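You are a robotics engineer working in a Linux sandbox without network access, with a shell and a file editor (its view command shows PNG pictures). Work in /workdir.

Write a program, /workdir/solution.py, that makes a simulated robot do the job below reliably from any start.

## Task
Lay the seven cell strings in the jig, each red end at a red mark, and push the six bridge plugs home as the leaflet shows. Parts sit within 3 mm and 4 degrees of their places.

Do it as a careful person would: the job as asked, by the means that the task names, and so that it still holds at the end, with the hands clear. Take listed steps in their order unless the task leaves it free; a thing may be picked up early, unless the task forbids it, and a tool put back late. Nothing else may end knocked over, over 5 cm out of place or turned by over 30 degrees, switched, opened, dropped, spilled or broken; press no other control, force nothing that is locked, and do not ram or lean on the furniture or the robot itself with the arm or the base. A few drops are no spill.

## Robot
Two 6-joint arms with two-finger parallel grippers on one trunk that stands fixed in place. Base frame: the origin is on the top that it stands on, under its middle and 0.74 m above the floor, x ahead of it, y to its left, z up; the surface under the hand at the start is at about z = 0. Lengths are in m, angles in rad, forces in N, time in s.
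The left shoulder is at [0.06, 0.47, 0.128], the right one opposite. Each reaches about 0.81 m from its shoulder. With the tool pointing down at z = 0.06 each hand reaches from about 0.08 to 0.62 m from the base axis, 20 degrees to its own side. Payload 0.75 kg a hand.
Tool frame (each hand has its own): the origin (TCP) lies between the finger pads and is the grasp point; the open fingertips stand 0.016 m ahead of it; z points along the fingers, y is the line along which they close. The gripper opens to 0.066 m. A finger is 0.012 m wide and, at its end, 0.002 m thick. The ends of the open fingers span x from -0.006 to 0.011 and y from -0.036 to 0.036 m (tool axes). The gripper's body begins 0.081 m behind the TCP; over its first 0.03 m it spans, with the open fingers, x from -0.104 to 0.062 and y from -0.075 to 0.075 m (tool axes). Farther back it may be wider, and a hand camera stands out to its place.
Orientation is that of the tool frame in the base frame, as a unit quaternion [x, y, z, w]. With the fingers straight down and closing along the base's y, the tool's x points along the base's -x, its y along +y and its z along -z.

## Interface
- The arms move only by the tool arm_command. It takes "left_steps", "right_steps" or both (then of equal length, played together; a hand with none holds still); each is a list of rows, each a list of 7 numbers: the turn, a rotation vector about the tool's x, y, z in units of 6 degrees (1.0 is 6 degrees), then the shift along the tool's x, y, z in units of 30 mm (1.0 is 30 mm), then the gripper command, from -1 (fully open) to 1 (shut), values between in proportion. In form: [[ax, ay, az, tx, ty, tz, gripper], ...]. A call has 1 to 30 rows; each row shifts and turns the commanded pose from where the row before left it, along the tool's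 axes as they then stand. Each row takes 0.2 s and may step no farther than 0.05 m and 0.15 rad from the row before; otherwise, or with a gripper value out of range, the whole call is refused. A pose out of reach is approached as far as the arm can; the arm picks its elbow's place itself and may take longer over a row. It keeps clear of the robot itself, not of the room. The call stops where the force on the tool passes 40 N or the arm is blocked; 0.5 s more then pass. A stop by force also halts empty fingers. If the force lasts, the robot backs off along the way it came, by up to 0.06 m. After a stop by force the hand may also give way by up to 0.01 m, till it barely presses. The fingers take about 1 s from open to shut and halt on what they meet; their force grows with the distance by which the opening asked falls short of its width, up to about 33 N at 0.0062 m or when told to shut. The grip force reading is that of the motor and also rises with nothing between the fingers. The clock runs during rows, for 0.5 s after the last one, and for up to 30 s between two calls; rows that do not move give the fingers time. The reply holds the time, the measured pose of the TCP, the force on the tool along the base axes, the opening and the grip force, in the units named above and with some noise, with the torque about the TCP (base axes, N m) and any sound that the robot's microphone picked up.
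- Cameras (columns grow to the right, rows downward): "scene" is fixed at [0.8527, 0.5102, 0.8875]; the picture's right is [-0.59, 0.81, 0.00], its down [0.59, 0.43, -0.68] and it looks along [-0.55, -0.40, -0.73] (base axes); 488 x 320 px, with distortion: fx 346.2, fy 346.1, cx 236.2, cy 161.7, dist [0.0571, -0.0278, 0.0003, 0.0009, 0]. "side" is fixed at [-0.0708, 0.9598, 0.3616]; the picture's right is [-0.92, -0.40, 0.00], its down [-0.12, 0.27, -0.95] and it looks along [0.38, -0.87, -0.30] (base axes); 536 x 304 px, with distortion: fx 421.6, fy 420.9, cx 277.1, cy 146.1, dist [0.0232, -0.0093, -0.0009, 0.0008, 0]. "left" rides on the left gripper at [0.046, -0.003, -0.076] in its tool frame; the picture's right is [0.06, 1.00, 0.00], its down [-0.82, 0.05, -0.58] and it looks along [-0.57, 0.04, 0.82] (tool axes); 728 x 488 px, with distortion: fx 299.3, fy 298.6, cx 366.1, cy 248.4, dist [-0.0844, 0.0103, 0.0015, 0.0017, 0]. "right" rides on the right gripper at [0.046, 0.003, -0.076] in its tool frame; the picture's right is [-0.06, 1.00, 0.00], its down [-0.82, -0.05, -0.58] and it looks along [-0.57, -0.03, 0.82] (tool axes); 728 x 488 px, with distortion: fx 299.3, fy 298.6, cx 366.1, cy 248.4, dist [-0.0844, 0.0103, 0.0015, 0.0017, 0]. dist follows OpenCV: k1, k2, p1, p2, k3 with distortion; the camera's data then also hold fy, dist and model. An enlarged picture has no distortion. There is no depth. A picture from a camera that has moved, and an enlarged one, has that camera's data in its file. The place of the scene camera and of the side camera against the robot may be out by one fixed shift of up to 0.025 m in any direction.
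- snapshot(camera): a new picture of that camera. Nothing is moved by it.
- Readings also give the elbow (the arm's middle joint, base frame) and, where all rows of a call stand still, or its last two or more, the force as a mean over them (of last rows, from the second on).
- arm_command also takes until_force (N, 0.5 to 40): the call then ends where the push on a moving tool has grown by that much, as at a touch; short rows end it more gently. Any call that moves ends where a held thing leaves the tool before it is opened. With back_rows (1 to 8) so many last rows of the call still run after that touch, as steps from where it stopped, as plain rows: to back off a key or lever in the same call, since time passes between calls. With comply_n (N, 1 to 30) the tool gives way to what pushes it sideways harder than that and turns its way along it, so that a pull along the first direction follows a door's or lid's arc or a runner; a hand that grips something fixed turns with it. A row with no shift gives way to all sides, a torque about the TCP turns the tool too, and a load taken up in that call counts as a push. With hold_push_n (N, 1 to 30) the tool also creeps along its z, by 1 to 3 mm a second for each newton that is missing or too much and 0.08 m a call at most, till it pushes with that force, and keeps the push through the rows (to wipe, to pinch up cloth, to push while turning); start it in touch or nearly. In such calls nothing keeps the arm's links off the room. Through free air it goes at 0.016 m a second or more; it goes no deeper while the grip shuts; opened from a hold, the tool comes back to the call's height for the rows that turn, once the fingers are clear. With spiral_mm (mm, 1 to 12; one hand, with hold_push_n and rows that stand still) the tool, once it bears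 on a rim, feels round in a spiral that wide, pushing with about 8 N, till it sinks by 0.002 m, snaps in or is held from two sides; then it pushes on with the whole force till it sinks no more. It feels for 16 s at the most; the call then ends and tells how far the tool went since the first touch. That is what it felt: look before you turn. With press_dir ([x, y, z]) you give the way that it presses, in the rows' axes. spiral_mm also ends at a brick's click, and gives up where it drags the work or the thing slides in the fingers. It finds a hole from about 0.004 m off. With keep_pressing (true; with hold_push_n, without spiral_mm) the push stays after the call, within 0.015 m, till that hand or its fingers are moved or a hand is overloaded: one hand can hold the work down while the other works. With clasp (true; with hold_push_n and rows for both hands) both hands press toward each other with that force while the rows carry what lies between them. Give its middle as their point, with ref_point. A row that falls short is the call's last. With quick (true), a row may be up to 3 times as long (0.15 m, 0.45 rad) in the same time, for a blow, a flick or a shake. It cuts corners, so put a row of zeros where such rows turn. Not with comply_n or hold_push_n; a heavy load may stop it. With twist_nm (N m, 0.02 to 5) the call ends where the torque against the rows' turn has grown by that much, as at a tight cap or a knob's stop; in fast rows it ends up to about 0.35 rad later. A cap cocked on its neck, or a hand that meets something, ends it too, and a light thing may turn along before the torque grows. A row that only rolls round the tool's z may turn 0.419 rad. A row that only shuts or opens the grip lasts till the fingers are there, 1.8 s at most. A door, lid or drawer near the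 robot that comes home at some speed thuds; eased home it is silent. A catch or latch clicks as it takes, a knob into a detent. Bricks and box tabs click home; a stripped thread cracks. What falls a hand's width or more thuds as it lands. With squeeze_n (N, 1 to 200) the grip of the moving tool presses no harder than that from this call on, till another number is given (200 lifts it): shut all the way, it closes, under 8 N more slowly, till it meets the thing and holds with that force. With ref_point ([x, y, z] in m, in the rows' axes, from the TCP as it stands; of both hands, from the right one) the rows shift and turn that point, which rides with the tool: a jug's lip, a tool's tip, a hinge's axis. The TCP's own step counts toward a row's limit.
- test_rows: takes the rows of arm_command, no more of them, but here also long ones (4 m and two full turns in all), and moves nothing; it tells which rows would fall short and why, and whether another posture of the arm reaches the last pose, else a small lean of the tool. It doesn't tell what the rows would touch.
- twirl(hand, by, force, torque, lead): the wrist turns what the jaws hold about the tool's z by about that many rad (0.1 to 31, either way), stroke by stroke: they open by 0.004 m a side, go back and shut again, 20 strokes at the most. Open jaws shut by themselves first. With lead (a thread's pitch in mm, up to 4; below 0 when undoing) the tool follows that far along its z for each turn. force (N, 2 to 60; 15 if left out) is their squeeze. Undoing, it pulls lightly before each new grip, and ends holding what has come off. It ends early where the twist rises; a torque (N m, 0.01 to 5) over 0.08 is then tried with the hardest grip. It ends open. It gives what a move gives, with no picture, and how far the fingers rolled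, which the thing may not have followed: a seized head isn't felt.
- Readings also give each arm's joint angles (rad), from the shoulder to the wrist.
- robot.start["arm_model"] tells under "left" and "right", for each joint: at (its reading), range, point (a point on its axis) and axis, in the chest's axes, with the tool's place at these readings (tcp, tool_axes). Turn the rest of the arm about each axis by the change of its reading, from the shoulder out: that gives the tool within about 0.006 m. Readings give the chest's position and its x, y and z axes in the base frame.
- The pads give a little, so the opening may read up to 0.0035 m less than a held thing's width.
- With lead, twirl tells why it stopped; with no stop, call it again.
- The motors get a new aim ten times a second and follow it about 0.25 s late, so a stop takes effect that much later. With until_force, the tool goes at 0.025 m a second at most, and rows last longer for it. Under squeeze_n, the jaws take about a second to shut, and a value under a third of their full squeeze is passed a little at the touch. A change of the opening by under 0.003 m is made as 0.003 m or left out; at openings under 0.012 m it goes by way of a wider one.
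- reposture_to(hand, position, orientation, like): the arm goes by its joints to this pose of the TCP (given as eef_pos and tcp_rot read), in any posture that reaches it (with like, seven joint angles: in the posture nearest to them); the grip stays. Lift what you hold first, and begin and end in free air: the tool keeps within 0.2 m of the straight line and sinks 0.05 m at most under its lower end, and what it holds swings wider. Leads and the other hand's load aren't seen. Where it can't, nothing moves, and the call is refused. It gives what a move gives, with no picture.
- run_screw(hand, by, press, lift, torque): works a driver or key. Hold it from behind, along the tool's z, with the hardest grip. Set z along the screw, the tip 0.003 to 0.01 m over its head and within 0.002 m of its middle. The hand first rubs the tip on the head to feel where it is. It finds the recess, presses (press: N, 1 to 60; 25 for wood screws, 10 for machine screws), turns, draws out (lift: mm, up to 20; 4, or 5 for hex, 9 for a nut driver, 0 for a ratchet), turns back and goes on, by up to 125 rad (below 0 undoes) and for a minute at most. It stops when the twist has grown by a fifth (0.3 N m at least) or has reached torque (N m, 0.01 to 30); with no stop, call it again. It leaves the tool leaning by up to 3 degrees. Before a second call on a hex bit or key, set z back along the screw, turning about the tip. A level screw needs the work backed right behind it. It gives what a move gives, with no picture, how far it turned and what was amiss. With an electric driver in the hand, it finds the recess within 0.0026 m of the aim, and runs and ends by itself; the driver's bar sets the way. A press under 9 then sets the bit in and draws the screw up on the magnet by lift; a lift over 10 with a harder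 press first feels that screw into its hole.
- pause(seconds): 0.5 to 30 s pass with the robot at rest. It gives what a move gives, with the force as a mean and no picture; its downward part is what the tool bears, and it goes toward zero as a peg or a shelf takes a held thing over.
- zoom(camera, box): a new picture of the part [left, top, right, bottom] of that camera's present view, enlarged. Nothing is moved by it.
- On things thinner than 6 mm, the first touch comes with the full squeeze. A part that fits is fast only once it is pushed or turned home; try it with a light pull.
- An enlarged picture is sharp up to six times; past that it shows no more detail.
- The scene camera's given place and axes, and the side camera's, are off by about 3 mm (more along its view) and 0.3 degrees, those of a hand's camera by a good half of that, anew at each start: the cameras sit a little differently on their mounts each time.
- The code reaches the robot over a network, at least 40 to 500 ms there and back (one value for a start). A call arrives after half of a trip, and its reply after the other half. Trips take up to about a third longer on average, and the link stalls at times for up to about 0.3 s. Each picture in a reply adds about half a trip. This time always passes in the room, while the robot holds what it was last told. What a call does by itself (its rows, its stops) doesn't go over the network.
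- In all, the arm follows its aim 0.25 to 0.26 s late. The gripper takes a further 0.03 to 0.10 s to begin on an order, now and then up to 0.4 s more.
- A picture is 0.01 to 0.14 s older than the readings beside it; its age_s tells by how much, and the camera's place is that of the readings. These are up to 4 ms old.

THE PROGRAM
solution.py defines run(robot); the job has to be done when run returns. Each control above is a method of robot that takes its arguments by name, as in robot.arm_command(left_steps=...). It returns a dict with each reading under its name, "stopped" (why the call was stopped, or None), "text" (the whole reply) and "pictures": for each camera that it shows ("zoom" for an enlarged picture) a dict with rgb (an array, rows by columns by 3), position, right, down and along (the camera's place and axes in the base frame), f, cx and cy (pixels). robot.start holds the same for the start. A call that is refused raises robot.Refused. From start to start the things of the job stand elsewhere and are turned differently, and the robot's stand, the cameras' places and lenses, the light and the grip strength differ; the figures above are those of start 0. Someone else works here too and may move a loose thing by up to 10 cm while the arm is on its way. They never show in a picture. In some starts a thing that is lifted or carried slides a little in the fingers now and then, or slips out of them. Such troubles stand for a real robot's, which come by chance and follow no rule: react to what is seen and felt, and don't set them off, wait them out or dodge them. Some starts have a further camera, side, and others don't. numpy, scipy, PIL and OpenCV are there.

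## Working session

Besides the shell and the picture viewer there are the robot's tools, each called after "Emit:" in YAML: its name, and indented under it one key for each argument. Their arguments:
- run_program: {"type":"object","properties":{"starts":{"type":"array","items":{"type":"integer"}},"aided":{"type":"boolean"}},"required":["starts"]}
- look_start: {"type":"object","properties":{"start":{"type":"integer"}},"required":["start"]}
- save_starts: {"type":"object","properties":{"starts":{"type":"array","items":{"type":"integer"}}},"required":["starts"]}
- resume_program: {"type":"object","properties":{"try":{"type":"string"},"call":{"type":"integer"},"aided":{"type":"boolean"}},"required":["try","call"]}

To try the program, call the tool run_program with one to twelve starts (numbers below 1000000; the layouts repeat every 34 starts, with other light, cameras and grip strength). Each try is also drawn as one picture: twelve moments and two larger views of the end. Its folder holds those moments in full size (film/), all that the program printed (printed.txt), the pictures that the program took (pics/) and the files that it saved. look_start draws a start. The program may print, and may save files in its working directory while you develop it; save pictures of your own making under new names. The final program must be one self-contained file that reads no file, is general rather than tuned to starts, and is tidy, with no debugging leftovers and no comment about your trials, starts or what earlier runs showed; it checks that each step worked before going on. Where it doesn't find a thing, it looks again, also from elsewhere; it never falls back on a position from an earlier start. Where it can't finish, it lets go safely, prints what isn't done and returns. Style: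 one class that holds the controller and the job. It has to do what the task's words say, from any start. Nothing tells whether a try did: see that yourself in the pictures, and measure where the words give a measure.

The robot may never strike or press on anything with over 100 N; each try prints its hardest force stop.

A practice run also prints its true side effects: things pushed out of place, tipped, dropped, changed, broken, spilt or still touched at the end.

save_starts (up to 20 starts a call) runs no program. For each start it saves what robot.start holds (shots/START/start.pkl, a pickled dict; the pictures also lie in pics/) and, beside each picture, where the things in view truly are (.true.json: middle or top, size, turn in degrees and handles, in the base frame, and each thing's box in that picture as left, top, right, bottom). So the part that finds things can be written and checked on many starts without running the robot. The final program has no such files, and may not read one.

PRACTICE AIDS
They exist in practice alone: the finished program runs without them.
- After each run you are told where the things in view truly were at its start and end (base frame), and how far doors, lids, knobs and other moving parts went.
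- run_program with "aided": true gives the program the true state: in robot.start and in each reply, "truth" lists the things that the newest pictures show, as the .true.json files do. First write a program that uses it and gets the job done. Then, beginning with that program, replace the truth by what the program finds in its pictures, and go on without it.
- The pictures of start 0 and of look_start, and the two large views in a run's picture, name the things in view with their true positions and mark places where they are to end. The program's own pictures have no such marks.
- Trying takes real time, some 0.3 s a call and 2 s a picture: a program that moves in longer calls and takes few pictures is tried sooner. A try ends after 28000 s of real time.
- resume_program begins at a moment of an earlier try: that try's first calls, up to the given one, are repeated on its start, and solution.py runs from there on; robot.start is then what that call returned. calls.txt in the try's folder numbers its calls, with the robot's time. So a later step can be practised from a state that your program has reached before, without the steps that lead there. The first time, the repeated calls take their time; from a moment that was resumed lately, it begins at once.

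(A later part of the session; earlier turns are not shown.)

```bash
cd /workdir && ls && cat build.sh && wc -l src/* dev/* && cat src/a_geom.py
```

```text
ba.pkl
base.py
build.sh
dev
ed.py
jigfit.pkl
job.py
kin.py
m1.py
m2.py
m3.py
m4.py
m5.py
m6.py
mont.py
pics
runs
shots
solution.py
src
start0
t_play.py
t_play2.py
t_str.py
t_tau.py
t_wall.py
truth.py
v
#!/bin/bash
# usage: build.sh [dev tail]   -> solution.py
cd /workdir
cat src/[a-y]_*.py > job.py
if [ -n "$1" ]; then cat job.py dev/common.py dev/$1.py > solution.py; else cat job.py src/z_run.py > solution.py; fi
python3 -c "import ast;ast.parse(open('solution.py').read())"
  427 src/a_geom.py
  253 src/b_ctrl.py
   85 src/c_plan.py
   50 dev/common.py
   21 dev/e1.py
   29 dev/e2.py
   23 dev/e3.py
   19 dev/e4.py
   25 dev/e5.py
   32 dev/e6.py
  964 total
"""Lays seven cell strings in the jig and pushes the six bridge plugs home.

Everything is found with the hand cameras, by fitting edge models of the parts to the pictures. Views of the jig
also calibrate the arms. Grasps and paths are chosen against a box model of what has been seen.
"""
from itertools import product
from types import SimpleNamespace

import cv2
import numpy as np
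from scipy import ndimage
from scipy.optimize import least_squares
from scipy.spatial import ConvexHull
from scipy.spatial.transform import Rotation

MM = 0.001
DEG = np.pi / 180
X, Y, Z = np.eye(3)
NIL = np.zeros(3)
SIGNS = (1, -1)
inv = np.linalg.inv
norm = np.linalg.norm

# The arm: links, the six joints among the seven readings, and the joint ranges that plans may use.
UPPER_ARM = np.array([0.0595, 0, 0.3])
FOREARM = 0.3
HAND = 0.2
JOINTS = [0, 1, 3, 4, 5, 6]
JOINT_LOW = np.array([-2.6, -1.5, 0.5, -2.4, 0.35, -2.95])
JOINT_HIGH = np.array([2.6, 1.15, 2.95, 2.4, 2.1, 2.95])
OPEN = 0.066
TIP = np.array([0.0035, 0, 0.016])

# The jig. Its frame lies in the middle of the rails' top, x along the lanes.
RAIL_HEIGHT = 0.023
RAIL_X = 0.104
LANE_PITCH = 0.045
LANE_DEPTH = 0.005
PIN_Y = 0.0095
PIN_LENGTH = 0.015
CUBE_X = 0.075


# ---------------------------------------------------------------- geometry

def unit(v):
    return v / np.maximum(norm(v, axis=-1, keepdims=True), 1e-12)


def pose(shift=NIL, turn=NIL):
    """Pose matrices from shifts and rotation vectors."""
    shift, turn = np.broadcast_arrays(np.asarray(shift, float), np.asarray(turn, float))
    out = np.zeros(shift.shape[:-1] + (4, 4))
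    out[..., :3, :3] = Rotation.from_rotvec(turn.reshape(-1, 3).copy()).as_matrix().reshape(shift.shape + (3,))
    out[..., :3, 3] = shift
    out[..., 3, 3] = 1
    return out


def spin(axis, angle):
    return pose(NIL, np.multiply.outer(angle, axis))


def twist(frame):
    """Shift and rotation vector of poses, as six numbers each."""
    turn = Rotation.from_matrix(frame[..., :3, :3].reshape(-1, 3, 3)).as_rotvec()
    return np.concatenate([frame[..., :3, 3], turn.reshape(frame.shape[:-2] + (3,))], -1)


def untwist(six):
    return pose(six[..., :3], six[..., 3:])


def apply(frame, points):
    return np.asarray(points) @ np.swapaxes(frame[..., :3, :3], -1, -2) + (
        frame[:3, 3] if frame.ndim == 2 else frame[..., None, :3, 3])


def spread(frame, sigma):
    """Covariance of a pose that is uncertain by sigma (shifts, turns) along the axes of the given frame."""
    carry = np.kron(np.eye(2), frame[:3, :3])
    carry[:3, 3:] = np.cross(frame[:3, 3], frame[:3, :3].T).T
    return carry @ np.diag(np.square(sigma)) @ carry.T


def heading(frame):
    return np.arctan2(frame[1, 0], frame[0, 0])


def downward(position, yaw=0.0, lean=0.0):
    """Tool pose with the fingers down and the camera looking along yaw; lean swings the fingers that way."""
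    return pose(position, yaw * Z) @ spin(Y, np.pi - lean)


def links(shoulder, q):
    """Elbow positions and tool poses for joint angles q."""
    upper = spin(Z, q[..., 0]) @ spin(Y, q[..., 1])
    fore = upper @ spin(Y, q[..., 2])
    tool = fore @ spin(Z, q[..., 3]) @ spin(Y, q[..., 4]) @ spin(Z, q[..., 5])
    elbow = shoulder + upper[..., :3, :3] @ UPPER_ARM
    tool[..., :3, 3] = elbow + FOREARM * fore[..., :3, 2] + HAND * tool[..., :3, 2]
    return elbow, tool


def joints_for(shoulder, tool, least_bend=0.2):
    """Joint angles for tool poses. A wrist that is out of reach is drawn in level."""
    wrist = tool[..., :3, 3] - HAND * tool[..., :3, 2] - shoulder
    upper, offset = norm(UPPER_ARM), np.arctan2(UPPER_ARM[0], UPPER_ARM[2])
    longest = upper ** 2 + FOREARM ** 2 + 2 * upper * FOREARM * np.cos(least_bend - offset)
    height = wrist[..., 2]
    radius = np.minimum(np.hypot(wrist[..., 0], wrist[..., 1]), np.sqrt(np.maximum(longest - height ** 2, 0)))
    bend = np.arccos(np.clip((radius ** 2 + height ** 2 - upper ** 2 - FOREARM ** 2) / (2 * upper * FOREARM), -1, 1))
    waist = np.arctan2(wrist[..., 1], wrist[..., 0])
    lift = np.arctan2(radius, height) - np.arctan2(FOREARM * np.sin(bend), upper + FOREARM * np.cos(bend)) - offset
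    m = spin(Y, -(lift + bend + offset)) @ spin(Z, -waist) @ tool
    return np.stack([waist, lift, bend + offset, np.arctan2(m[..., 1, 2], m[..., 0, 2]),
                     np.arccos(m[..., 2, 2].clip(-1, 1)), np.arctan2(m[..., 2, 1], -m[..., 2, 0])], -1)


def grid(xs, ys, zs, radius=0.0):
    """Balls (x, y, z, radius) on a grid that is given in millimetres."""
    return np.array([[x, y, z, radius] for x, y, z in product(xs, ys, zs)]) * MM


def finger_points(width, margin=0.0):
    """Outline of each of the two wedge-shaped fingers in the tool frame."""
    depth = np.array([0, 3, 7, 12, 18, 26, 36, 50, 66, 90]) * MM
    back, front = -0.0013 - 0.33 * depth - margin, 0.0083 + 0.3 * depth + margin
    inner = np.full_like(depth, width / 2 - margin)
    outer = width / 2 + 0.0022 + np.minimum(0.41 * depth, 0.012 + 0.14 * depth) + margin
    z = TIP[2] - depth + margin
    one = np.concatenate([np.c_[x, y, z] for x in (back, (back + front) / 2, front) for y in (inner, outer)])
    return [one * [1, side, 1] for side in SIGNS]


def box_faces(half):
    return np.c_[np.r_[np.eye(3), -np.eye(3)], -np.r_[half, half]]


# ---------------------------------------------------------------- edge models
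# A row is one sample of an edge: point, tangent, outward direction, normals of the faces before and behind it,
# weights of the picture's channels (red, green, blue, yellowness) that rise outward, and the rounding radius.

ANY = np.zeros(4)
DARK = np.array([0, 0.5, 0.5, 0])
BLUE = np.array([1, 0, 0, 0])
GOLD = np.array([0, 0, 1, 0])
YELLOW = np.array([0, 0, 0, -1])


def line(a, b, count, out, colour, front=NIL, back=NIL, radius=0.0, inset=0.15):
    a, b = np.array(a, float), np.array(b, float)
    steps = np.linspace(inset, 1 - inset, count) if count > 1 else [0.5] * count
    return [np.r_[a + k * (b - a), unit(b - a), out, front, back, colour, radius] for k in steps]


def patch(centre, a, b, colour, counts):
    """Border of an upward rectangle with half sides a and b."""
    return [row for u, v, count in ((a, b, counts[0]), (b, a, counts[1])) for s in SIGNS
            for row in line(centre + s * u - v, centre + s * u + v, count, unit(s * u), colour, Z, -Z, inset=0.2)]


def ring(centre, radius, colour, count=10):
    rays = spin(Z, np.arange(count) * 2 * np.pi / count)[:, :3, 0]
    return [np.r_[centre + radius * u, np.cross(Z, u), u, Z, -Z, colour, 0] for u in rays]


def outline(centre, half, radius, colour, count, bottom=True):
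    """Silhouette of a box with rounded edges."""
    rows, axes, core = [], np.eye(3), np.array(half) - radius
    for i, s, t in product(range(3), SIGNS, SIGNS):
        n1, n2 = s * axes[i - 1], t * axes[i - 2]
        middle = centre + (n1 + n2) * core
        if bottom or (n1 + n2)[2] >= 0:
            for front, back in ((n1, n2), (n2, n1)):
                rows += line(middle - axes[i] * core, middle + axes[i] * core, count, n1 + n2, colour, front, back,
                             radius, 0.12)
    return rows


def lane_y(lane):
    return (lane - 3) * LANE_PITCH


def red_side(lane):
    return 1 if lane % 2 else -1


def socket_centres():
    """Middles of the socket pairs, those of the far rail first."""
    return [np.array([side * RAIL_X, lane_y(2 * k + 1 + side / 2), 0]) for side in SIGNS for k in range(3)]


def jig_edges():
    rows = []
    for side, lane in product(SIGNS, range(7)):
        rows += patch(np.array([side * RAIL_X, lane_y(lane), 0]), 0.009 * X, 0.006 * Y, DARK, (3, 4))
    for centre, side in product(socket_centres(), SIGNS):
        rows += ring(centre + side * PIN_Y * Y, 0.0045, GOLD)
    return np.array(rows)


def string_edges():
    """Frame: middle of the board's underside, x toward the red end."""
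    rows = outline(0.0015 * Z, (0.085, 0.02, 0.0015), 0.001, -BLUE, 8)
    for cell in range(4):
        rows += patch(np.array([(cell - 1.5) * 0.0327, 0, 0.003]), 0.0155 * X, 0.0184 * Y, BLUE, (5, 4))
    for end in SIGNS:
        top = np.array([end * CUBE_X, 0, 0.021])
        rows += outline(top - 0.009 * Z, (0.0081, 0.009, 0.009), 0.002, ANY, 3, bottom=False)
        for (u, v), s in product([(Y, X), (X, Y)][:2 if end > 0 else 1], SIGNS):
            u, v = s * 0.0051 * u, 0.00127 * v
            rows += line(top + u - v, top + u + v, 1, unit(u), -DARK, Z, -Z)
            for t in SIGNS:
                rows += line(top + 0.4 * u + t * v, top + u + t * v, 2, unit(t * v), -DARK, Z, -Z, inset=0.25)
    return np.array(rows)


def plug_edges():
    """Frame: middle of the body's underside, y from pin to pin, the pins along -z."""
    rows = outline(0.012 * Z, (0.006, 0.015, 0.012), 0.002, YELLOW, 6)
    for side in SIGNS:
        root, end = [0, side * PIN_Y, -0.002], [0, side * PIN_Y, -0.012]
        rows += line(root, end, 5, NIL, ANY, radius=0.002) + line(end, root, 5, NIL, ANY, radius=0.002)
    return np.array(rows)


def finger_edges(width):
    rows = []
    for side in SIGNS:
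        m = np.array([1, side, 1])
        front, back = np.array([0.0083, width / 2, TIP[2]]), np.array([-0.0013, width / 2, TIP[2]])
        outer = front + 0.0022 * Y
        rows += line(front * m, back * m, 5, [0, -side, 0.3], DARK, inset=0.2)
        rows += line(back * m, (back + [-0.011, 0.003, -0.03]) * m, 10, [-0.3, -side, 0], DARK, inset=0.1)
        rows += line(outer * m, (outer + [0.0062, 0.0124, -0.03]) * m, 10, [1, 0, 0.3], DARK, inset=0.1)
    return np.array(rows)


EDGES = {'jig': jig_edges(), 'string': string_edges(), 'plug': plug_edges()}

# The boxes that each kind of thing is made of: centre and half size, in millimetres.
BOXES = {kind: np.array(boxes) * MM for kind, boxes in {
    'jig': [[0, 0, -14, 118, 166, 10], [0, 0, -21.5, 137, 166, 1.5],
            [102, 0, -11.5, 16, 166, 11.5], [-102, 0, -11.5, 16, 166, 11.5]],
    'string': [[0, 0, 1.5, 85, 20, 1.5], [75, 0, 12, 8, 9, 9], [-75, 0, 12, 8, 9, 9]],
    'plug': [[0, 0, 12, 6, 15, 12], [0, 9.5, -7.5, 2, 2, 7.5], [0, -9.5, -7.5, 2, 2, 7.5]],
    'holder': [[0, 0, 11, 90, 40, 11]],
}.items()}


# Balls on the gripper's body (bar, camera, housing, wrist) and on the things that it carries.
HAND_BALLS = np.concatenate([
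    grid((-22, 0, 22), range(-66, 67, 22), (-92, -110), 15),
    grid((36, 54), (-13, 13), (-80, -98), 12),
    grid(range(-94, -30, 20), (-13, 13), (-103, -122), 14),
    grid((0,), (0,), (-135, -165, -200), 45)])
CARRIED_BALLS = {
    'string': np.r_[grid(range(-84, 85, 12), (-19, 0, 19), (1,), 1), grid((-75, 75), (0,), (12,), 11)],
    'plug': np.r_[grid((-4, 4), (-13, 0, 13), (2, 12, 22), 2), grid((0,), (-9.5, 9.5), (-7, -13), 2)]}


def box_distance(points, frame, half):
    beyond = abs((points - frame[:3, 3]) @ frame[:3, :3]) - half
    return norm(np.maximum(beyond, 0), axis=-1) + np.minimum(beyond.max(-1), 0)


def ball_clearance(centres, radii, boxes, most=0.03):
    """For each set of balls, the least gap to the boxes (frame, half size), as far as it is under most."""
    middle = centres.mean(1)
    extent = (norm(centres - middle[:, None], axis=2) + radii).max(1)
    gap = np.full(len(centres), most)
    for frame, half in boxes:
        near = np.flatnonzero(box_distance(middle, frame, half) - extent < gap)
        if len(near):
            gap[near] = np.minimum(gap[near], (box_distance(centres[near], frame, half) - radii).min(1))
    return gap


# ---------------------------------------------------------------- pictures

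def camera_pose(picture):
    u, _, v = np.linalg.svd(np.stack([picture['right'], picture['down'], picture['along']], 1))
    out = pose(picture['position'])
    out[:3, :3] = u @ v
    return out


def project(view, points):
    """Pixels of points that are given in the camera's frame."""
    depth = np.maximum(points[..., 2], 1e-4)
    x, y = (points[..., 0] / depth).clip(-2, 2), (points[..., 1] / depth).clip(-2, 2)
    k1, k2, p1, p2, k3 = view.dist
    r = x * x + y * y
    gain = 1 + r * (k1 + r * (k2 + r * k3))
    return np.stack([x * gain + 2 * p1 * x * y + p2 * (r + 2 * x * x),
                     y * gain + p1 * (r + 2 * y * y) + 2 * p2 * x * y], -1) * view.focal + view.centre


def cast(view, pixels, height):
    """Where the rays through pixels meet a level plane."""
    flat = ((np.asarray(pixels, float) - view.centre) / view.focal).reshape(-1, 1, 2)
    flat = cv2.undistortPointsIter(flat, np.eye(3), view.dist, None, None, (3, 30, 1e-9)).reshape(-1, 2)
    rays = np.c_[flat, np.ones(len(flat))] @ view.pose[:3, :3].T
    return view.pose[:3, 3] + rays * (height - view.pose[2, 3]) / np.minimum(rays[:, 2:], -1e-3)


def in_frame(view, points, border=5):
    pixels, size = project(view, points), np.array(view.image.shape[1::-1])
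    return ((points[..., 2] > 0.02) & (norm(points[..., :2], axis=-1) < 1.7 * points[..., 2])
            & (pixels > border).all(-1) & (pixels < size - border).all(-1))


def hidden(points, solids):
    """Which points lie behind convex solids (frame, faces), all in the camera's frame."""
    out = np.zeros(len(points), bool)
    ends = points - 0.0015 * unit(points)
    for frame, faces in solids:
        normals = faces[:, :3] @ frame[:3, :3].T
        slope = ends @ normals.T + 1e-15
        hit = (normals @ frame[:3, 3] - faces[:, 3]) / slope
        out |= np.where(slope < 0, hit, 0).max(1).clip(0) < np.where(slope > 0, hit, 1).min(1).clip(None, 1)
    return out


def sample(image, pixels):
    flat = pixels.reshape(len(pixels), -1, 2).astype(np.float32)
    return cv2.remap(image, flat, None, cv2.INTER_LINEAR).reshape(pixels.shape[:-1] + (-1,))


def contour(frame, edges):
    """Points of the edges as a camera at the origin sees them, and their outward normals."""
    points = apply(frame, edges[:, :3])
    out = unit(np.cross(edges[:, 3:6] @ frame[:3, :3].T, points))
    out *= np.where((out * (edges[:, 6:9] @ frame[:3, :3].T)).sum(1) < -1e-9, -1, 1)[:, None]
    return points + out * edges[:, 19:], out


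def visible(view, frame, edges, solids):
    eye = inv(frame)[:3, 3] - edges[:, :3]
    edges = edges[((edges[:, 9:12] * eye).sum(1) >= 0) & ((edges[:, 12:15] * eye).sum(1) <= 0)]
    edges = edges[in_frame(view, contour(frame, edges)[0])]
    return edges[~hidden(contour(frame, edges)[0], solids)]


def edge_pixels(view, frame, edges):
    points, out = contour(frame, edges)
    pixels = project(view, points)
    along = unit(project(view, points + 1e-4 * edges[:, 3:6] @ frame[:3, :3].T) - pixels)
    across = np.c_[along[:, 1], -along[:, 0]]
    across *= np.sign((across * (project(view, points + 1e-4 * out) - pixels)).sum(1))[:, None]
    return points, pixels, across


def edge_strength(gradient, colour):
    return np.where(colour.any(-1), (gradient * colour).sum(-1), norm(gradient[..., :3], axis=-1) / 1.7)


def find_edges(view, pixels, across, colour, reach):
    """Distance to the strongest matching edge across each sample, and whether there is one."""
    steps = np.arange(-reach - 2, reach + 2.1, 0.5)
    beside = np.array([-1.5, 0, 1.5])[:, None] * np.c_[-across[:, 1], across[:, 0]][:, None, None]
    profile = sample(view.image, (pixels[:, None] + steps[:, None] * across[:, None])[:, :, None] + beside).mean(2)
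    strength = edge_strength(2 * ndimage.gaussian_filter1d(profile, 2.0, axis=1, order=1), colour[:, None])
    best = strength[:, 4:-4].argmax(1) + 4
    a, b, c = (strength[np.arange(len(best)), best + k] for k in (-1, 0, 1))
    offset = steps[best] + 0.25 * np.clip((a - c) / np.minimum(a - 2 * b + c, -1e-6), -2, 2)
    return offset, (b > 2.5) & (b >= a) & (b >= c)


def best_shift(view, frame, edges, reach):
    """The shift of the whole model in the picture, up to reach pixels, that meets most edges."""
    step = max(1.5, reach / 14)
    smooth = cv2.GaussianBlur(view.image, (0, 0), 0.8 * step)
    _, pixels, across = edge_pixels(view, frame, edges)
    shifts = step * np.array(list(product(range(-14, 15), repeat=2)))
    shifts = shifts[norm(shifts, axis=1) <= reach]
    at, half = pixels[:, None] + shifts, 0.5 * step * across[:, None]
    strength = edge_strength(sample(smooth, at + half) - sample(smooth, at - half), edges[:, None, 15:19])
    return shifts[np.tanh(strength / 12).sum(0).argmax()]


def fit_edges(view, frame, edges, solids, covariance, search=0.0):
    """Refines a model's pose in the camera's frame; search is how far off (m) it may be across the picture.

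    Gives the pose, the share and the number of the visible samples that match, and what the picture alone
    tells about the pose as an information matrix.
    """
    result = SimpleNamespace(frame=frame, share=0.0, count=0, seen=0, information=np.zeros((6, 6)))
    prior, precision, scale = frame, inv(covariance), (view.focal[0] / 300) ** 0.7
    for k, reach in enumerate(scale * np.array([5, 4, 3, 2, 1.5, 1.5])):
        if k in (0, 1, 4):
            seen = visible(view, frame, edges, solids)
            if len(seen) < 12:
                return result
        points, pixels, across = edge_pixels(view, frame, seen)
        shift = np.zeros(2)
        if search and k == 0:
            shift = best_shift(view, frame, seen, search * view.focal[0] / points[:, 2].mean())
        offset, found = find_edges(view, pixels + shift, across, seen[:, 15:19], reach)
        offset += across @ shift
        slope = ((project(view, points[:, None] + 1e-5 * frame[:3, :3].T) - pixels[:, None]) * across[:, None]).sum(2)
        jacobian = np.c_[slope, np.cross(seen[:, :3], slope)] / 1e-5
        strayed, miss = twist(inv(prior) @ frame), offset - across @ shift
        for _ in range(4):
            weight = found / (1 + (3 * miss / reach) ** 2) / (0.7 * scale) ** 2
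            information = jacobian.T @ (jacobian * weight[:, None])
            step = np.linalg.solve(information + precision, jacobian.T @ (weight * offset) - precision @ strayed)
            miss = offset - jacobian @ step
        frame = frame @ untwist(step)
    good = found & (abs(miss) < 0.8 * scale)
    return SimpleNamespace(frame=frame, share=good.mean(), count=good.sum(), seen=len(seen), information=information)


def red_mask(image):
    r, g, b = cv2.split(image)[:3]
    mask = ((r - np.maximum(g, b)) / (r + g + b + 30) > 0.1) & (g < 1.35 * b + 8)
    return ndimage.binary_fill_holes(ndimage.binary_closing(mask))


def blobs(mask, least):
    """Centres and boxes (left, top, width, height, area) of the patches of a mask."""
    _, _, boxes, centres = cv2.connectedComponentsWithStats(mask.astype(np.uint8))
    keep = np.flatnonzero(boxes[1:, 4] >= least) + 1
    return centres[keep], boxes[keep]
```

```bash
cd /workdir && cat src/b_ctrl.py
```

```text
class StringJob:
    """Controller of the two arms, and the job."""

    def __init__(self, robot):
        self.robot = robot
        self.reply = robot.start
        self.left, self.right = self.arms = [self.new_arm(name) for name in ('left', 'right')]
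        self.things = []
        self.jig = None
        self.sightings = []
        self.leaflet = None
        self.wall = self.right.shoulder[1] - 0.1
        self.read(robot.start)
        for arm in self.arms:
            arm.aim = arm.q.copy()

    # ------------------------------------------------------------ moving

    def new_arm(self, name):
        """An arm's state. Joint angles are signed so that both arms have the same kinematics.

        q is what the motors read and aim what they were told; offset turns q into the true angles, and bias is
        the sag that has been learnt at the present place.
        """
        start = self.robot.start
        side = 1 if name == 'left' else -1
        tool = pose(start[name + '_eef_pos'], Rotation.from_quat(start[name + '_tcp_rot']).as_rotvec())
        mount = inv(tool) @ camera_pose(start['pictures'][name])
        return SimpleNamespace(
            name=name, side=side, shoulder=np.array([0.06, side * 0.47, 0.128]),
            sign=np.array([-side, 1, 1, -side, 1, -side]), offset=np.zeros(6), read_mount=mount, mount=mount,
            bias=np.zeros(6), synced=False, opening=OPEN, held=None, grip=None, lens=self.new_view(start['pictures'][name]))

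    def read(self, reply):
        self.reply = reply
        for arm in self.arms:
            arm.q = np.array(reply[arm.name + '_joint angles'])[JOINTS] * arm.sign
            arm.width = reply[arm.name + '_grip_width']
            arm.force = np.array(reply[arm.name + '_force'])

    @staticmethod
    def tool(arm):
        """The true pose of the tool."""
        return links(arm.shoulder, arm.q + arm.offset)[1]

    def send(self, arm, aims, **options):
        """Plays joint aims as rows. Gives the reason if the robot stopped early."""
        for first in range(0, len(aims), 30):
            part = aims[first:first + 30]
            frames = links(arm.shoulder, np.vstack([arm.aim, part]))[1]
            steps = twist(inv(frames[:-1]) @ frames[1:])
            rows = np.c_[steps[:, 3:] / (6 * DEG), steps[:, :3] / 0.03, np.full(len(part), 1 - 2 * arm.opening / OPEN)]
            self.read(self.robot.arm_command(**{arm.name + '_steps': rows.tolist()}, **options))
            arm.aim = part[-1].copy()
            if self.reply['stopped']:
                arm.aim, arm.synced = arm.q.copy(), False
                return self.reply['stopped']
        return None

    @staticmethod
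    def timed(arm, path, pace):
        """Spaces a joint path into rows of at most pace metres that start and end gently."""
        frames = links(arm.shoulder, path)[1]
        steps = twist(inv(frames[:-1]) @ frames[1:])
        length = np.r_[0, np.cumsum(np.max([norm(steps[:, :3], axis=1), 0.28 * norm(steps[:, 3:], axis=1),
                                            0.2 * abs(np.diff(path, axis=0)).max(1)], 0) + 1e-9)]
        count = int(length[-1] / pace) + 3
        speed = np.minimum(np.minimum(np.arange(count), np.arange(count)[::-1]) + 0.5, 2)
        at = np.cumsum(speed) / speed.sum() * length[-1]
        return np.stack([np.interp(at, length, path[:, j]) for j in range(6)], 1)

    def resync(self, arm):
        """Gives the arm an absolute aim where it stands; rows only ever shift the aim."""
        aim = arm.q + self.play(arm, arm.q)[0]
        frame = links(arm.shoulder, aim)[1]
        try:
            self.read(self.robot.reposture_to(
                hand=arm.name, position=frame[:3, 3].tolist(), like=np.insert(aim * arm.sign, 2, 0).tolist(),
                orientation=Rotation.from_matrix(frame[:3, :3]).as_quat().tolist()))
        except self.robot.Refused:
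            return
        arm.aim, arm.synced = aim, True

    @staticmethod
    def play(arm, q):
        """By how much the aim has to lead each joint against its sag, and by how much more against its friction."""
        radius = norm(UPPER_ARM) * np.sin(q[..., 1:2] + 0.2) + FOREARM * np.sin(q[..., 1:2] + q[..., 2:3])
        shoulder = np.eye(6)[1] * radius
        return (arm.bias + np.array([0, 0, -10, 0, 1, 0]) * 0.001 - 0.039 * shoulder,
                np.array([5.3, 1, 7, 2.5, 2.5, 5.5]) * 0.001 + 0.027 * shoulder)

    def travel(self, arm, legs, pace=0.03):
        """Runs along legs of true joint angles."""
        if not arm.synced:
            self.resync(arm)
        arm.bias *= 0.5
        path = np.vstack([self.timed(arm, leg - arm.offset, pace) for leg in legs])
        sag, friction = self.play(arm, path)
        return self.send(arm, path + sag + friction * np.tanh(np.diff(path, axis=0, prepend=arm.q[None]) / 0.003))

    def straight(self, arm, start, goal, count=12):
        """True joint angles along the straight line between two tool poses."""
        frames = start @ untwist(np.outer(np.linspace(0, 1, count), twist(inv(start) @ goal)))
        return np.unwrap(joints_for(arm.shoulder, frames), axis=0)

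    def glide(self, arm, goal, pace=0.008, learn=False, **options):
        """A slow, straight move in which each joint's aim leads by that joint's play."""
        path = self.timed(arm, self.straight(arm, self.tool(arm), goal) - arm.offset, pace)
        way = path[-1] - arm.q
        moving = abs(way) > 0.001
        sag, friction = self.play(arm, path[-1])
        lead = np.where(moving, sag + np.sign(way) * friction, (arm.aim - arm.q).clip(sag - friction, sag + friction))
        stopped = self.send(arm, np.vstack([path, path[-1]]) + lead, **options)
        if learn and not stopped:
            arm.bias = (arm.bias + 0.55 * moving * (path[-1] - arm.q)).clip(-0.02, 0.02)
        return stopped

    def settle(self, arm, goal, tolerance=0.0006, pace=0.008, tries=5):
        """Brings the tool to a pose in free air, learning the joints' sag on the way."""
        for _ in range(tries):
            miss = twist(inv(self.tool(arm)) @ goal)
            if norm(miss[:3]) < tolerance and norm(miss[3:]) < 8 * tolerance:
                break
            if self.glide(arm, goal, pace, learn=True):
                return False
        return True

    def set_opening(self, arm, opening, **options):
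        arm.opening = opening
        return self.send(arm, np.tile(arm.aim, (3, 1)), **options)

    # ------------------------------------------------------------ seeing

    @staticmethod
    def new_view(picture):
        rgb = picture['rgb'].astype(np.float32)
        r, g, b = cv2.split(rgb)
        yellowness = 300 * (np.minimum(r, 1.2 * g) - b) / (r + g + b + 30)
        return SimpleNamespace(image=np.dstack([rgb, yellowness]), dist=np.array(picture.get('dist', np.zeros(5))),
                               focal=np.array([picture['f'], picture.get('fy', picture['f'])]),
                               centre=np.array([picture['cx'], picture['cy']]))

    def look(self, arm, around=None):
        """A picture from the hand's camera; enlarged to take in the points around, if they are given."""
        if around is None:
            picture = self.robot.snapshot(camera=arm.name)['pictures'][arm.name]
        else:
            size = np.array(arm.lens.image.shape[1::-1])
            pixels = project(arm.lens, apply(inv(self.tool(arm) @ arm.mount), around))
            half = size / 2 * np.clip((np.ptp(pixels, axis=0) / size).max(), 1 / 6, 0.95)
            middle = np.clip((pixels.min(0) + pixels.max(0)) / 2, half, size - half)
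            box = np.r_[middle - half, middle + half].astype(int).tolist()
            picture = self.robot.zoom(camera=arm.name, box=box)['pictures']['zoom']
        view = self.new_view(picture)
        view.arm = arm
        view.q = joints_for(arm.shoulder, camera_pose(picture) @ inv(arm.read_mount))
        view.pose = links(arm.shoulder, view.q + arm.offset)[1] @ arm.mount
        view.fingers = [(inv(arm.mount), ConvexHull(p).equations) for p in finger_points(arm.width, 0.001)]
        return view

    def solids(self, view, subject=None, at=None):
        """What can hide an edge in a view, in the camera's frame; subject is taken to be at the pose at."""
        found = list(view.fingers)
        for thing in self.things:
            frame = inv(view.pose) @ (at if thing is subject else self.where(thing))
            margin = -0.0008 if thing is subject else 0.0005
            if norm(frame[:3, 3]) < 0.6:
                found += [(frame @ pose(box[:3]), box_faces(box[3:] + margin)) for box in BOXES[thing.kind]]
        return found

    def where(self, thing):
        for arm in self.arms:
            if arm.held is thing:
                return self.tool(arm) @ arm.grip
        return thing.pose

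    def fit(self, view, thing, guess, sigma, search=0.0, doubt=1.0):
        """Fits a thing from a guess that is uncertain by sigma along the base's axes; doubt scales the camera's."""
        frame = inv(view.pose) @ guess
        upright = inv(guess) @ pose(guess[:3, 3])
        covariance = spread(upright, sigma) + spread(inv(frame), doubt * np.repeat([0.002, 0.005], 3))
        result = fit_edges(view, frame, EDGES[thing.kind], self.solids(view, thing, guess), covariance, search)
        result.pose = view.pose @ result.frame
        return result

    # ------------------------------------------------------------ calibrating

    def find_fingertips(self, arm):
        """Corrects the camera's place on the hand by where it sees the open fingers."""
        view = self.look(arm)
        covariance = np.diag(np.repeat([0.003, 0.0005], 3) ** 2)
        result = fit_edges(view, inv(arm.mount), finger_edges(arm.width), [], covariance, 0.006)
        if result.share > 0.6:
            arm.mount = inv(result.frame)
        return result.share > 0.6

    def find_jig(self, view):
        """Looks for the pattern of the red marks among the red patches of a view."""
        marks = np.array([[red_side(lane) * RAIL_X, lane_y(lane), 0] for lane in range(7)])
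        pixels = blobs(red_mask(view.image), 12)[0]
        if len(pixels) < 4:
            return None
        spots = cast(view, pixels, RAIL_HEIGHT)
        jig, best = SimpleNamespace(kind='jig'), None
        for a, b, lane in product(spots, spots, range(5)):
            way = b - a
            if abs(way[1] - 2 * LANE_PITCH) > 0.02 or abs(way[0]) > 0.04:
                continue
            guess = pose(a, np.arctan2(-way[0], way[1]) * Z) @ pose(-marks[lane])
            gaps = norm(apply(guess, marks)[:, None] - spots, axis=2)
            near = gaps.min(1) < 0.04
            if near.sum() < 4:
                continue
            frame, matched = inv(view.pose) @ guess, pixels[gaps.argmin(1)[near]]
            nudge = least_squares(lambda x: np.r_[
                (project(view, apply(untwist(x) @ frame, marks[near])) - matched).ravel(), x[:3] / 0.02, x[3:] / 0.06],
                np.zeros(6), loss='soft_l1', x_scale=0.01).x
            result = self.fit(view, jig, view.pose @ untwist(nudge) @ frame, np.repeat([0.01, 0.05], 3))
            if result.share > 0.5 and result.count > (best.count if best else 90):
                best = result
        return best

    def note_sighting(self, view, result, on_jig):
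        """Keeps a fitted pose of the jig, or of a string that lies flat on the table, for calibration."""
        covariance = inv(result.information + 100 * np.eye(6)) + spread(inv(result.frame), np.repeat([0.0006, 0.0015], 3))
        if not on_jig:
            covariance += np.diag([1, 1, 0, 0, 0, 100]) * 0.01
        self.sightings.append(SimpleNamespace(arm=view.arm, q=view.q, frame=result.frame, on_jig=on_jig,
                                              weight=np.linalg.cholesky(inv(covariance)).T))

    def calibrate(self):
        """Solves the sightings for the joints' offsets and the jig's place."""
        def jig_pose(x):
            return pose([x[12], x[13], RAIL_HEIGHT + x[15]], x[14] * Z)

        def misses(x):
            out = [x[:12] / 0.04, x[15:] / 0.002]
            for arm, offset in zip(self.arms, x[:12].reshape(2, 6)):
                own = [s for s in self.sightings if s.arm is arm]
                if own:
                    cameras = links(arm.shoulder, np.array([s.q for s in own]) + offset)[1] @ arm.mount
                    seen = cameras @ np.array([s.frame for s in own])
                    due = [jig_pose(x) if s.on_jig else pose([*t[:2, 3], x[15]], heading(t) * Z)
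                           for s, t in zip(own, seen)]
                    out += [s.weight @ miss for s, miss in zip(own, twist(inv(np.array(due)) @ seen))]
            return np.concatenate(out)

        start = np.r_[self.left.offset, self.right.offset, self.jig.pose[:2, 3], heading(self.jig.pose), 0]
        self.solved = least_squares(misses, start, loss='soft_l1', f_scale=2, x_scale=0.01, max_nfev=15)
        x = self.solved.x
        self.left.offset, self.right.offset = x[:6], x[6:12]
        self.jig.pose = jig_pose(x)
```

```bash
cd /workdir && cat src/c_plan.py dev/common.py dev/e6.py
```

```text
    # ------------------------------------------------------------ planning

    def obstacles(self, arm, skip=(), both_free=False):
        """Boxes (frame, half size) that the arm has to keep clear of; the table is not among them."""
        other = self.left if arm is self.right else self.right
        boxes = [(pose([0.3, self.wall - 0.5, 0.5]), np.array([1, 0.5, 1])),
                 (pose(), np.array([0.045, 0.045, 0.05])),
                 (spin(Y, -0.2) @ pose([0, 0, 0.3]), np.array([0.035, 0.03, 0.3]))]
        for each in self.arms:
            boxes += [(pose(each.shoulder * [1, 1, 0], turn * Z), np.array(half))
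                      for turn in (0, np.pi / 4) for half in ([0.075, 0.075, 0.02], [0.05, 0.05, 0.17])]
        if not both_free:
            elbow, tool = links(other.shoulder, other.q + other.offset)
            boxes.append((tool @ pose([-0.02, 0, -0.1]), np.array([0.09, 0.08, 0.12])))
            boxes += [(pose(p), np.full(3, 0.04)) for p in np.linspace(elbow, apply(tool, -HAND * Z), 5)]
        if self.leaflet is not None:
            frame, half_width = self.leaflet
            slope = frame @ pose(NIL, 0.46 * Y)
            boxes += [(slope @ pose([0.03, 0, 0.148]), np.array([0.032, half_width, 0.15])),
                      (frame @ pose([0.14, 0, 0.05]), np.array([0.06, half_width, 0.05]))]
        for thing in self.things:
            if thing is not arm.held and not any(thing is s for s in skip):
                boxes += [(self.where(thing) @ pose(box[:3]), box[3:]) for box in BOXES[thing.kind]]
        return boxes

    def clearance(self, arm, q, boxes, opening=None, load=None, floor=0.0):
        """The least gap round the arm at true joint angles q; load is what it carries, as (kind, grip)."""
        elbow, tool = links(arm.shoulder, q)
        table = [(pose([0.3, 0, floor - 0.5]), np.array([2, 2, 0.5]))]
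        fingers = np.concatenate(finger_points(arm.opening if opening is None else opening))
        gap = np.minimum(ball_clearance(apply(tool, fingers), 0.0, boxes + table),
                         ball_clearance(apply(tool, HAND_BALLS[:, :3]), HAND_BALLS[:, 3], boxes + table))
        corner = arm.shoulder + (spin(Z, q[:, 0]) @ spin(Y, q[:, 1]))[:, :3, 2] * UPPER_ARM[2]
        limbs = np.concatenate([corner[None], np.linspace(elbow, tool[:, :3, 3] - HAND * tool[:, :3, 2], 6)])
        gap = np.minimum(gap, ball_clearance(limbs.swapaxes(0, 1), 0.05, boxes))
        if load:
            balls = CARRIED_BALLS[load[0]]
            gap = np.minimum(gap, ball_clearance(apply(tool @ load[1], balls[:, :3]), balls[:, 3], boxes + table))
        return gap

    @staticmethod
    def reach(arm, tool):
        """True joint angles for tool poses, and whether each is well within the arm's range."""
        q = joints_for(arm.shoulder, tool)
        return q, ((q > JOINT_LOW) & (q < JOINT_HIGH)).all(-1)

    def routes(self, arm, start, goal):
        """Ways between two sets of true joint angles, each as legs: up, across and down; the lowest first."""
        ends = links(arm.shoulder, np.array([start, goal]))[1]
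        part = np.linspace(0, 1, 25)[:, None]
        swung = links(arm.shoulder, start + part * (goal - start))[1]
        flat = ends[0, :3, 3] + part * (ends[1, :3, 3] - ends[0, :3, 3])
        bowed = flat + np.sin(np.pi * part) * [0.06, 0, 0]
        for height, track in product((0, 0.075, 0.1, 0.13, 0.17, 0.22, 0.28), (flat, swung[:, :3, 3], bowed)):
            across = swung.copy()
            across[:, :2, 3] = track[:, :2]
            across[:, 2, 3] = np.maximum(flat[:, 2], height)
            legs = [self.straight(arm, ends[0], across[0], 8), joints_for(arm.shoulder, across),
                    self.straight(arm, across[-1], ends[1], 8)]
            path = np.vstack(legs)
            if abs(np.diff(path, axis=0)).max() < 0.6 and ((path > JOINT_LOW - 0.3) & (path < JOINT_HIGH + 0.08)).all():
                yield [leg for leg in legs if abs(leg[-1] - leg[0]).max() > 0.002]

    def go(self, arm, goal, pace=0.03):
        """Moves through free air to a tool pose. Tells whether it got there."""
        boxes = self.obstacles(arm)
        load = (arm.held.kind, arm.grip) if arm.held else None
        best, best_slack = None, -0.012
        for legs in self.routes(arm, arm.q + arm.offset, joints_for(arm.shoulder, goal)):
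            if not legs:
                return True
            path = np.vstack([self.timed(arm, leg, 0.012) for leg in legs])
            gap = self.clearance(arm, path, boxes, load=load)
            steps = np.r_[0, np.cumsum(abs(np.diff(path, axis=0)).max(1))]
            wanted = np.minimum(0.014, np.minimum(gap[0] + 0.04 * steps, gap[-1] + 0.04 * (steps[-1] - steps)) - 0.002)
            slack = (gap - wanted).min()
            if slack > best_slack:
                best, best_slack = legs, slack
            if slack >= 0:
                break
        return best is not None and not self.travel(arm, best, pace)

    def park(self, arm):
        return self.go(arm, downward([0.33, arm.side * 0.43, 0.19]))


import pickle, time
np.set_printoptions(precision=2, suppress=True, linewidth=190)
def mmdeg(T): return twist(T)*np.repeat([1e3,1/DEG],3)
def true_pose(t):
    yaw=np.radians(t['yaw']+90); c=np.array(t['centre'])
    if 'string' in t['name']: return 'string',pose([c[0],c[1],c[2]-.0105],yaw*Z)
    if t['name']=='bridge plug':
        if t['tilt']>45: return 'plug',pose(c,yaw*Z)@spin(Y,-np.pi/2)@pose(-.0045*Z)
        return 'plug',pose(c,yaw*Z)@pose(-.0045*Z)
    if 'holder' in t['name']: return 'holder',pose([c[0],c[1],0],(yaw-np.pi/2)*Z)
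    if 'leaflet' in t['name']: return 'leaflet',pose([c[0],c[1],0],yaw*Z)
    return None,None
def overlay(job,view,thing,res):
    im=view.image[...,:3].astype(np.uint8).copy()
    e=visible(view,res.frame,EDGES[thing.kind],job.solids(view,thing,res.pose))
    if len(e):
        _,px,ac=edge_pixels(view,res.frame,e); sc=(view.focal[0]/300)**.7; off,f=find_edges(view,px,ac,e[:,15:19],1.5*sc)
        for u,o in zip(px,f&(abs(off)<.8*sc)): cv2.circle(im,tuple(np.round(u*16).astype(int)),20,(0,255,0) if o else (255,0,255),-1,cv2.LINE_AA,4)
    return im[...,::-1].copy()
def quick_start(j,robot):
    "calibration as in the real job, things from the truth"
    tr={}
    for t in robot.start['truth']: tr[(t['name'],tuple(t['centre']))]=t
    for t in tr.values():
        k,T=true_pose(t)
        if k=='leaflet': j.leaflet=(T@pose([-.0965,0,0]),.21)
        elif k: j.things.append(SimpleNamespace(kind=k,pose=T))
    for a,o in ((j.left,j.right),(j.right,j.left)):
        print(j.park(o),j.go(a,downward([.19,a.side*.05,.2])),j.find_fingertips(a))
        v=j.look(a); r=j.find_jig(v)
        if j.jig is None: j.jig=SimpleNamespace(kind='jig',pose=r.pose); j.things.append(j.jig)
        j.note_sighting(v,r,True); j.calibrate(); s=a.side
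        for p,yaw,lean in (([-.13,s*.12,.09],0,0),([-.1,s*.2,.13],-s*45,25),([0,s*.24,.12],-s*90,0),([.02,s*.08,.15],-s*160,0),([-.12,s*.04,.12],s*20,-15)):
            ok=j.go(a,downward(apply(j.jig.pose,p),yaw*DEG,lean*DEG)); v=j.look(a); r=j.fit(v,j.jig,j.jig.pose,np.full(6,1e-4),.015,4)
            if r.share>.5: j.note_sighting(v,r,True); j.calibrate()
            if not ok: print('no way',p,j.reply['stopped'])
    j.wall=j.jig.pose[1,3]-.595
    print('jig',mmdeg(j.jig.pose),[a.offset/DEG for a in j.arms])
    pickle.dump(j.__dict__|dict(robot=None,reply=None),open('state.pkl','wb'))
def near(j,kind,xy): return min((t for t in j.things if t.kind==kind),key=lambda t:norm(t.pose[:2,3]-xy))
def corners(kind,T,m=.006):
    return np.concatenate([apply(T,b[:3]+(b[3:]+m)*np.array(list(product(SIGNS,repeat=3)))) for b in BOXES[kind]])
_n=[0]
def shot(j,v,*pairs):
    im=v.image[...,2::-1].astype(np.uint8)
    for t,r in pairs:
        o=overlay(j,v,t,r); im=np.where((o!=v.image[...,2::-1]).any(2)[...,None],o,im)
    _n[0]+=1; cv2.imwrite(f's{_n[0]}.png',im)
def sound(j): return ' '.join(l for l in j.reply['text'].split('\n') if not l.startswith(('left','right','time','chest')))
def run(robot):
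    j=StringJob(robot); quick_start(j,robot); a=j.right; np.set_printoptions(precision=1)
    def rep(tag,G): print(tag,'miss',mmdeg(inv(G)@j.tool(a)),'F',a.force,'w',a.width,sound(j))
    t=near(j,'plug',(.425,-.326)); truth=t.pose.copy()
    if t.pose[0,0]<0: t.pose=t.pose@spin(Z,np.pi); truth=t.pose.copy()
    g=downward([.002,0,.011],0,35*DEG)@pose(-TIP)
    j.set_opening(a,.048); print('go',j.go(a,t.pose@g@pose(-.035*Z)))
    v=j.look(a,corners('plug',t.pose,.012)); r=j.fit(v,t,t.pose,[.004,.004,.001,.01,.01,.05],.008); shot(j,v,(t,r)); print(r.share,r.count,mmdeg(inv(truth)@r.pose)); t.pose=r.pose
    G=t.pose@g; j.settle(a,G@pose(-.015*Z),.001); j.settle(a,G); rep('down',G)
    j.set_opening(a,0); rep('shut',G); a.held=t; a.grip=inv(j.tool(a))@t.pose
    for h in (.006,.012,.04): j.glide(a,pose(h*Z)@G,.008); rep('up',pose(h*Z)@G)
    def inhand(v):
        r=j.fit(v,t,j.where(t),[.002]*3+[.04]*3,.004); print('  in hand',round(r.share,2),r.count,mmdeg(inv(j.where(t))@r.pose)); a.grip=inv(j.tool(a))@r.pose; return r
    v=j.look(a,corners('plug',j.where(t))); shot(j,v,(t,inhand(v)))
    slot=pose(socket_centres()[0]); J=j.jig.pose
    print('go',j.go(a,pose(.035*Z)@J@slot@inv(a.grip)))
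    def align():
        G=pose(.018*Z)@J@slot@inv(a.grip); j.settle(a,G)
        v=j.look(a,np.r_[corners('plug',j.where(t)),apply(J@slot,[[0,.04,0],[0,-.04,0],[-.015,0,0]])]); r=inhand(v)
        rj=j.fit(v,j.jig,j.jig.pose,np.full(6,1e-4),.003); shot(j,v,(t,r),(j.jig,rj)); print('  jig',round(rj.share,2),rj.count,mmdeg(inv(j.jig.pose@slot)@rj.pose@slot)); return rj.pose
    def at(tag): print(tag,mmdeg(inv(J@slot)@j.where(t)@pose(-.015*Z)),'F',a.force,sound(j))
    for dx,dy in((3,0),(2,0),(0,2),(1.2,0),(0,0)):
        J=align(); S=J@slot@pose([dx*MM,dy*MM,0])
        j.settle(a,pose(.017*Z)@S@inv(a.grip),.0005); at(f'hover {dx} {dy}')
        for h in (12,9) if dx or dy else (12,9,6,3,0,-3,-6,-9,-12,-16):
            j.glide(a,pose(h*MM*Z)@S@inv(a.grip),.003); at(f'  h {h}')
        if dx or dy: j.glide(a,pose(.02*Z)@S@inv(a.grip),.004); at('  out')
    J=align.__call__ and J
    v=j.look(a,corners('plug',j.where(t),.015)); shot(j,v,(t,inhand(v)))
    j.glide(a,j.tool(a)); j.set_opening(a,.04); t.pose=j.where(t); a.held=None; j.glide(a,j.tool(a)@pose(-.04*Z))
    v=j.look(a,corners('plug',t.pose,.02)); r=j.fit(v,t,t.pose,[.002]*3+[.03]*3,.003); rj=j.fit(v,j.jig,j.jig.pose,np.full(6,1e-4),.003); shot(j,v,(t,r),(j.jig,rj))
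    print('seated',r.share,mmdeg(inv(rj.pose@slot)@r.pose)); j.park(a)
```

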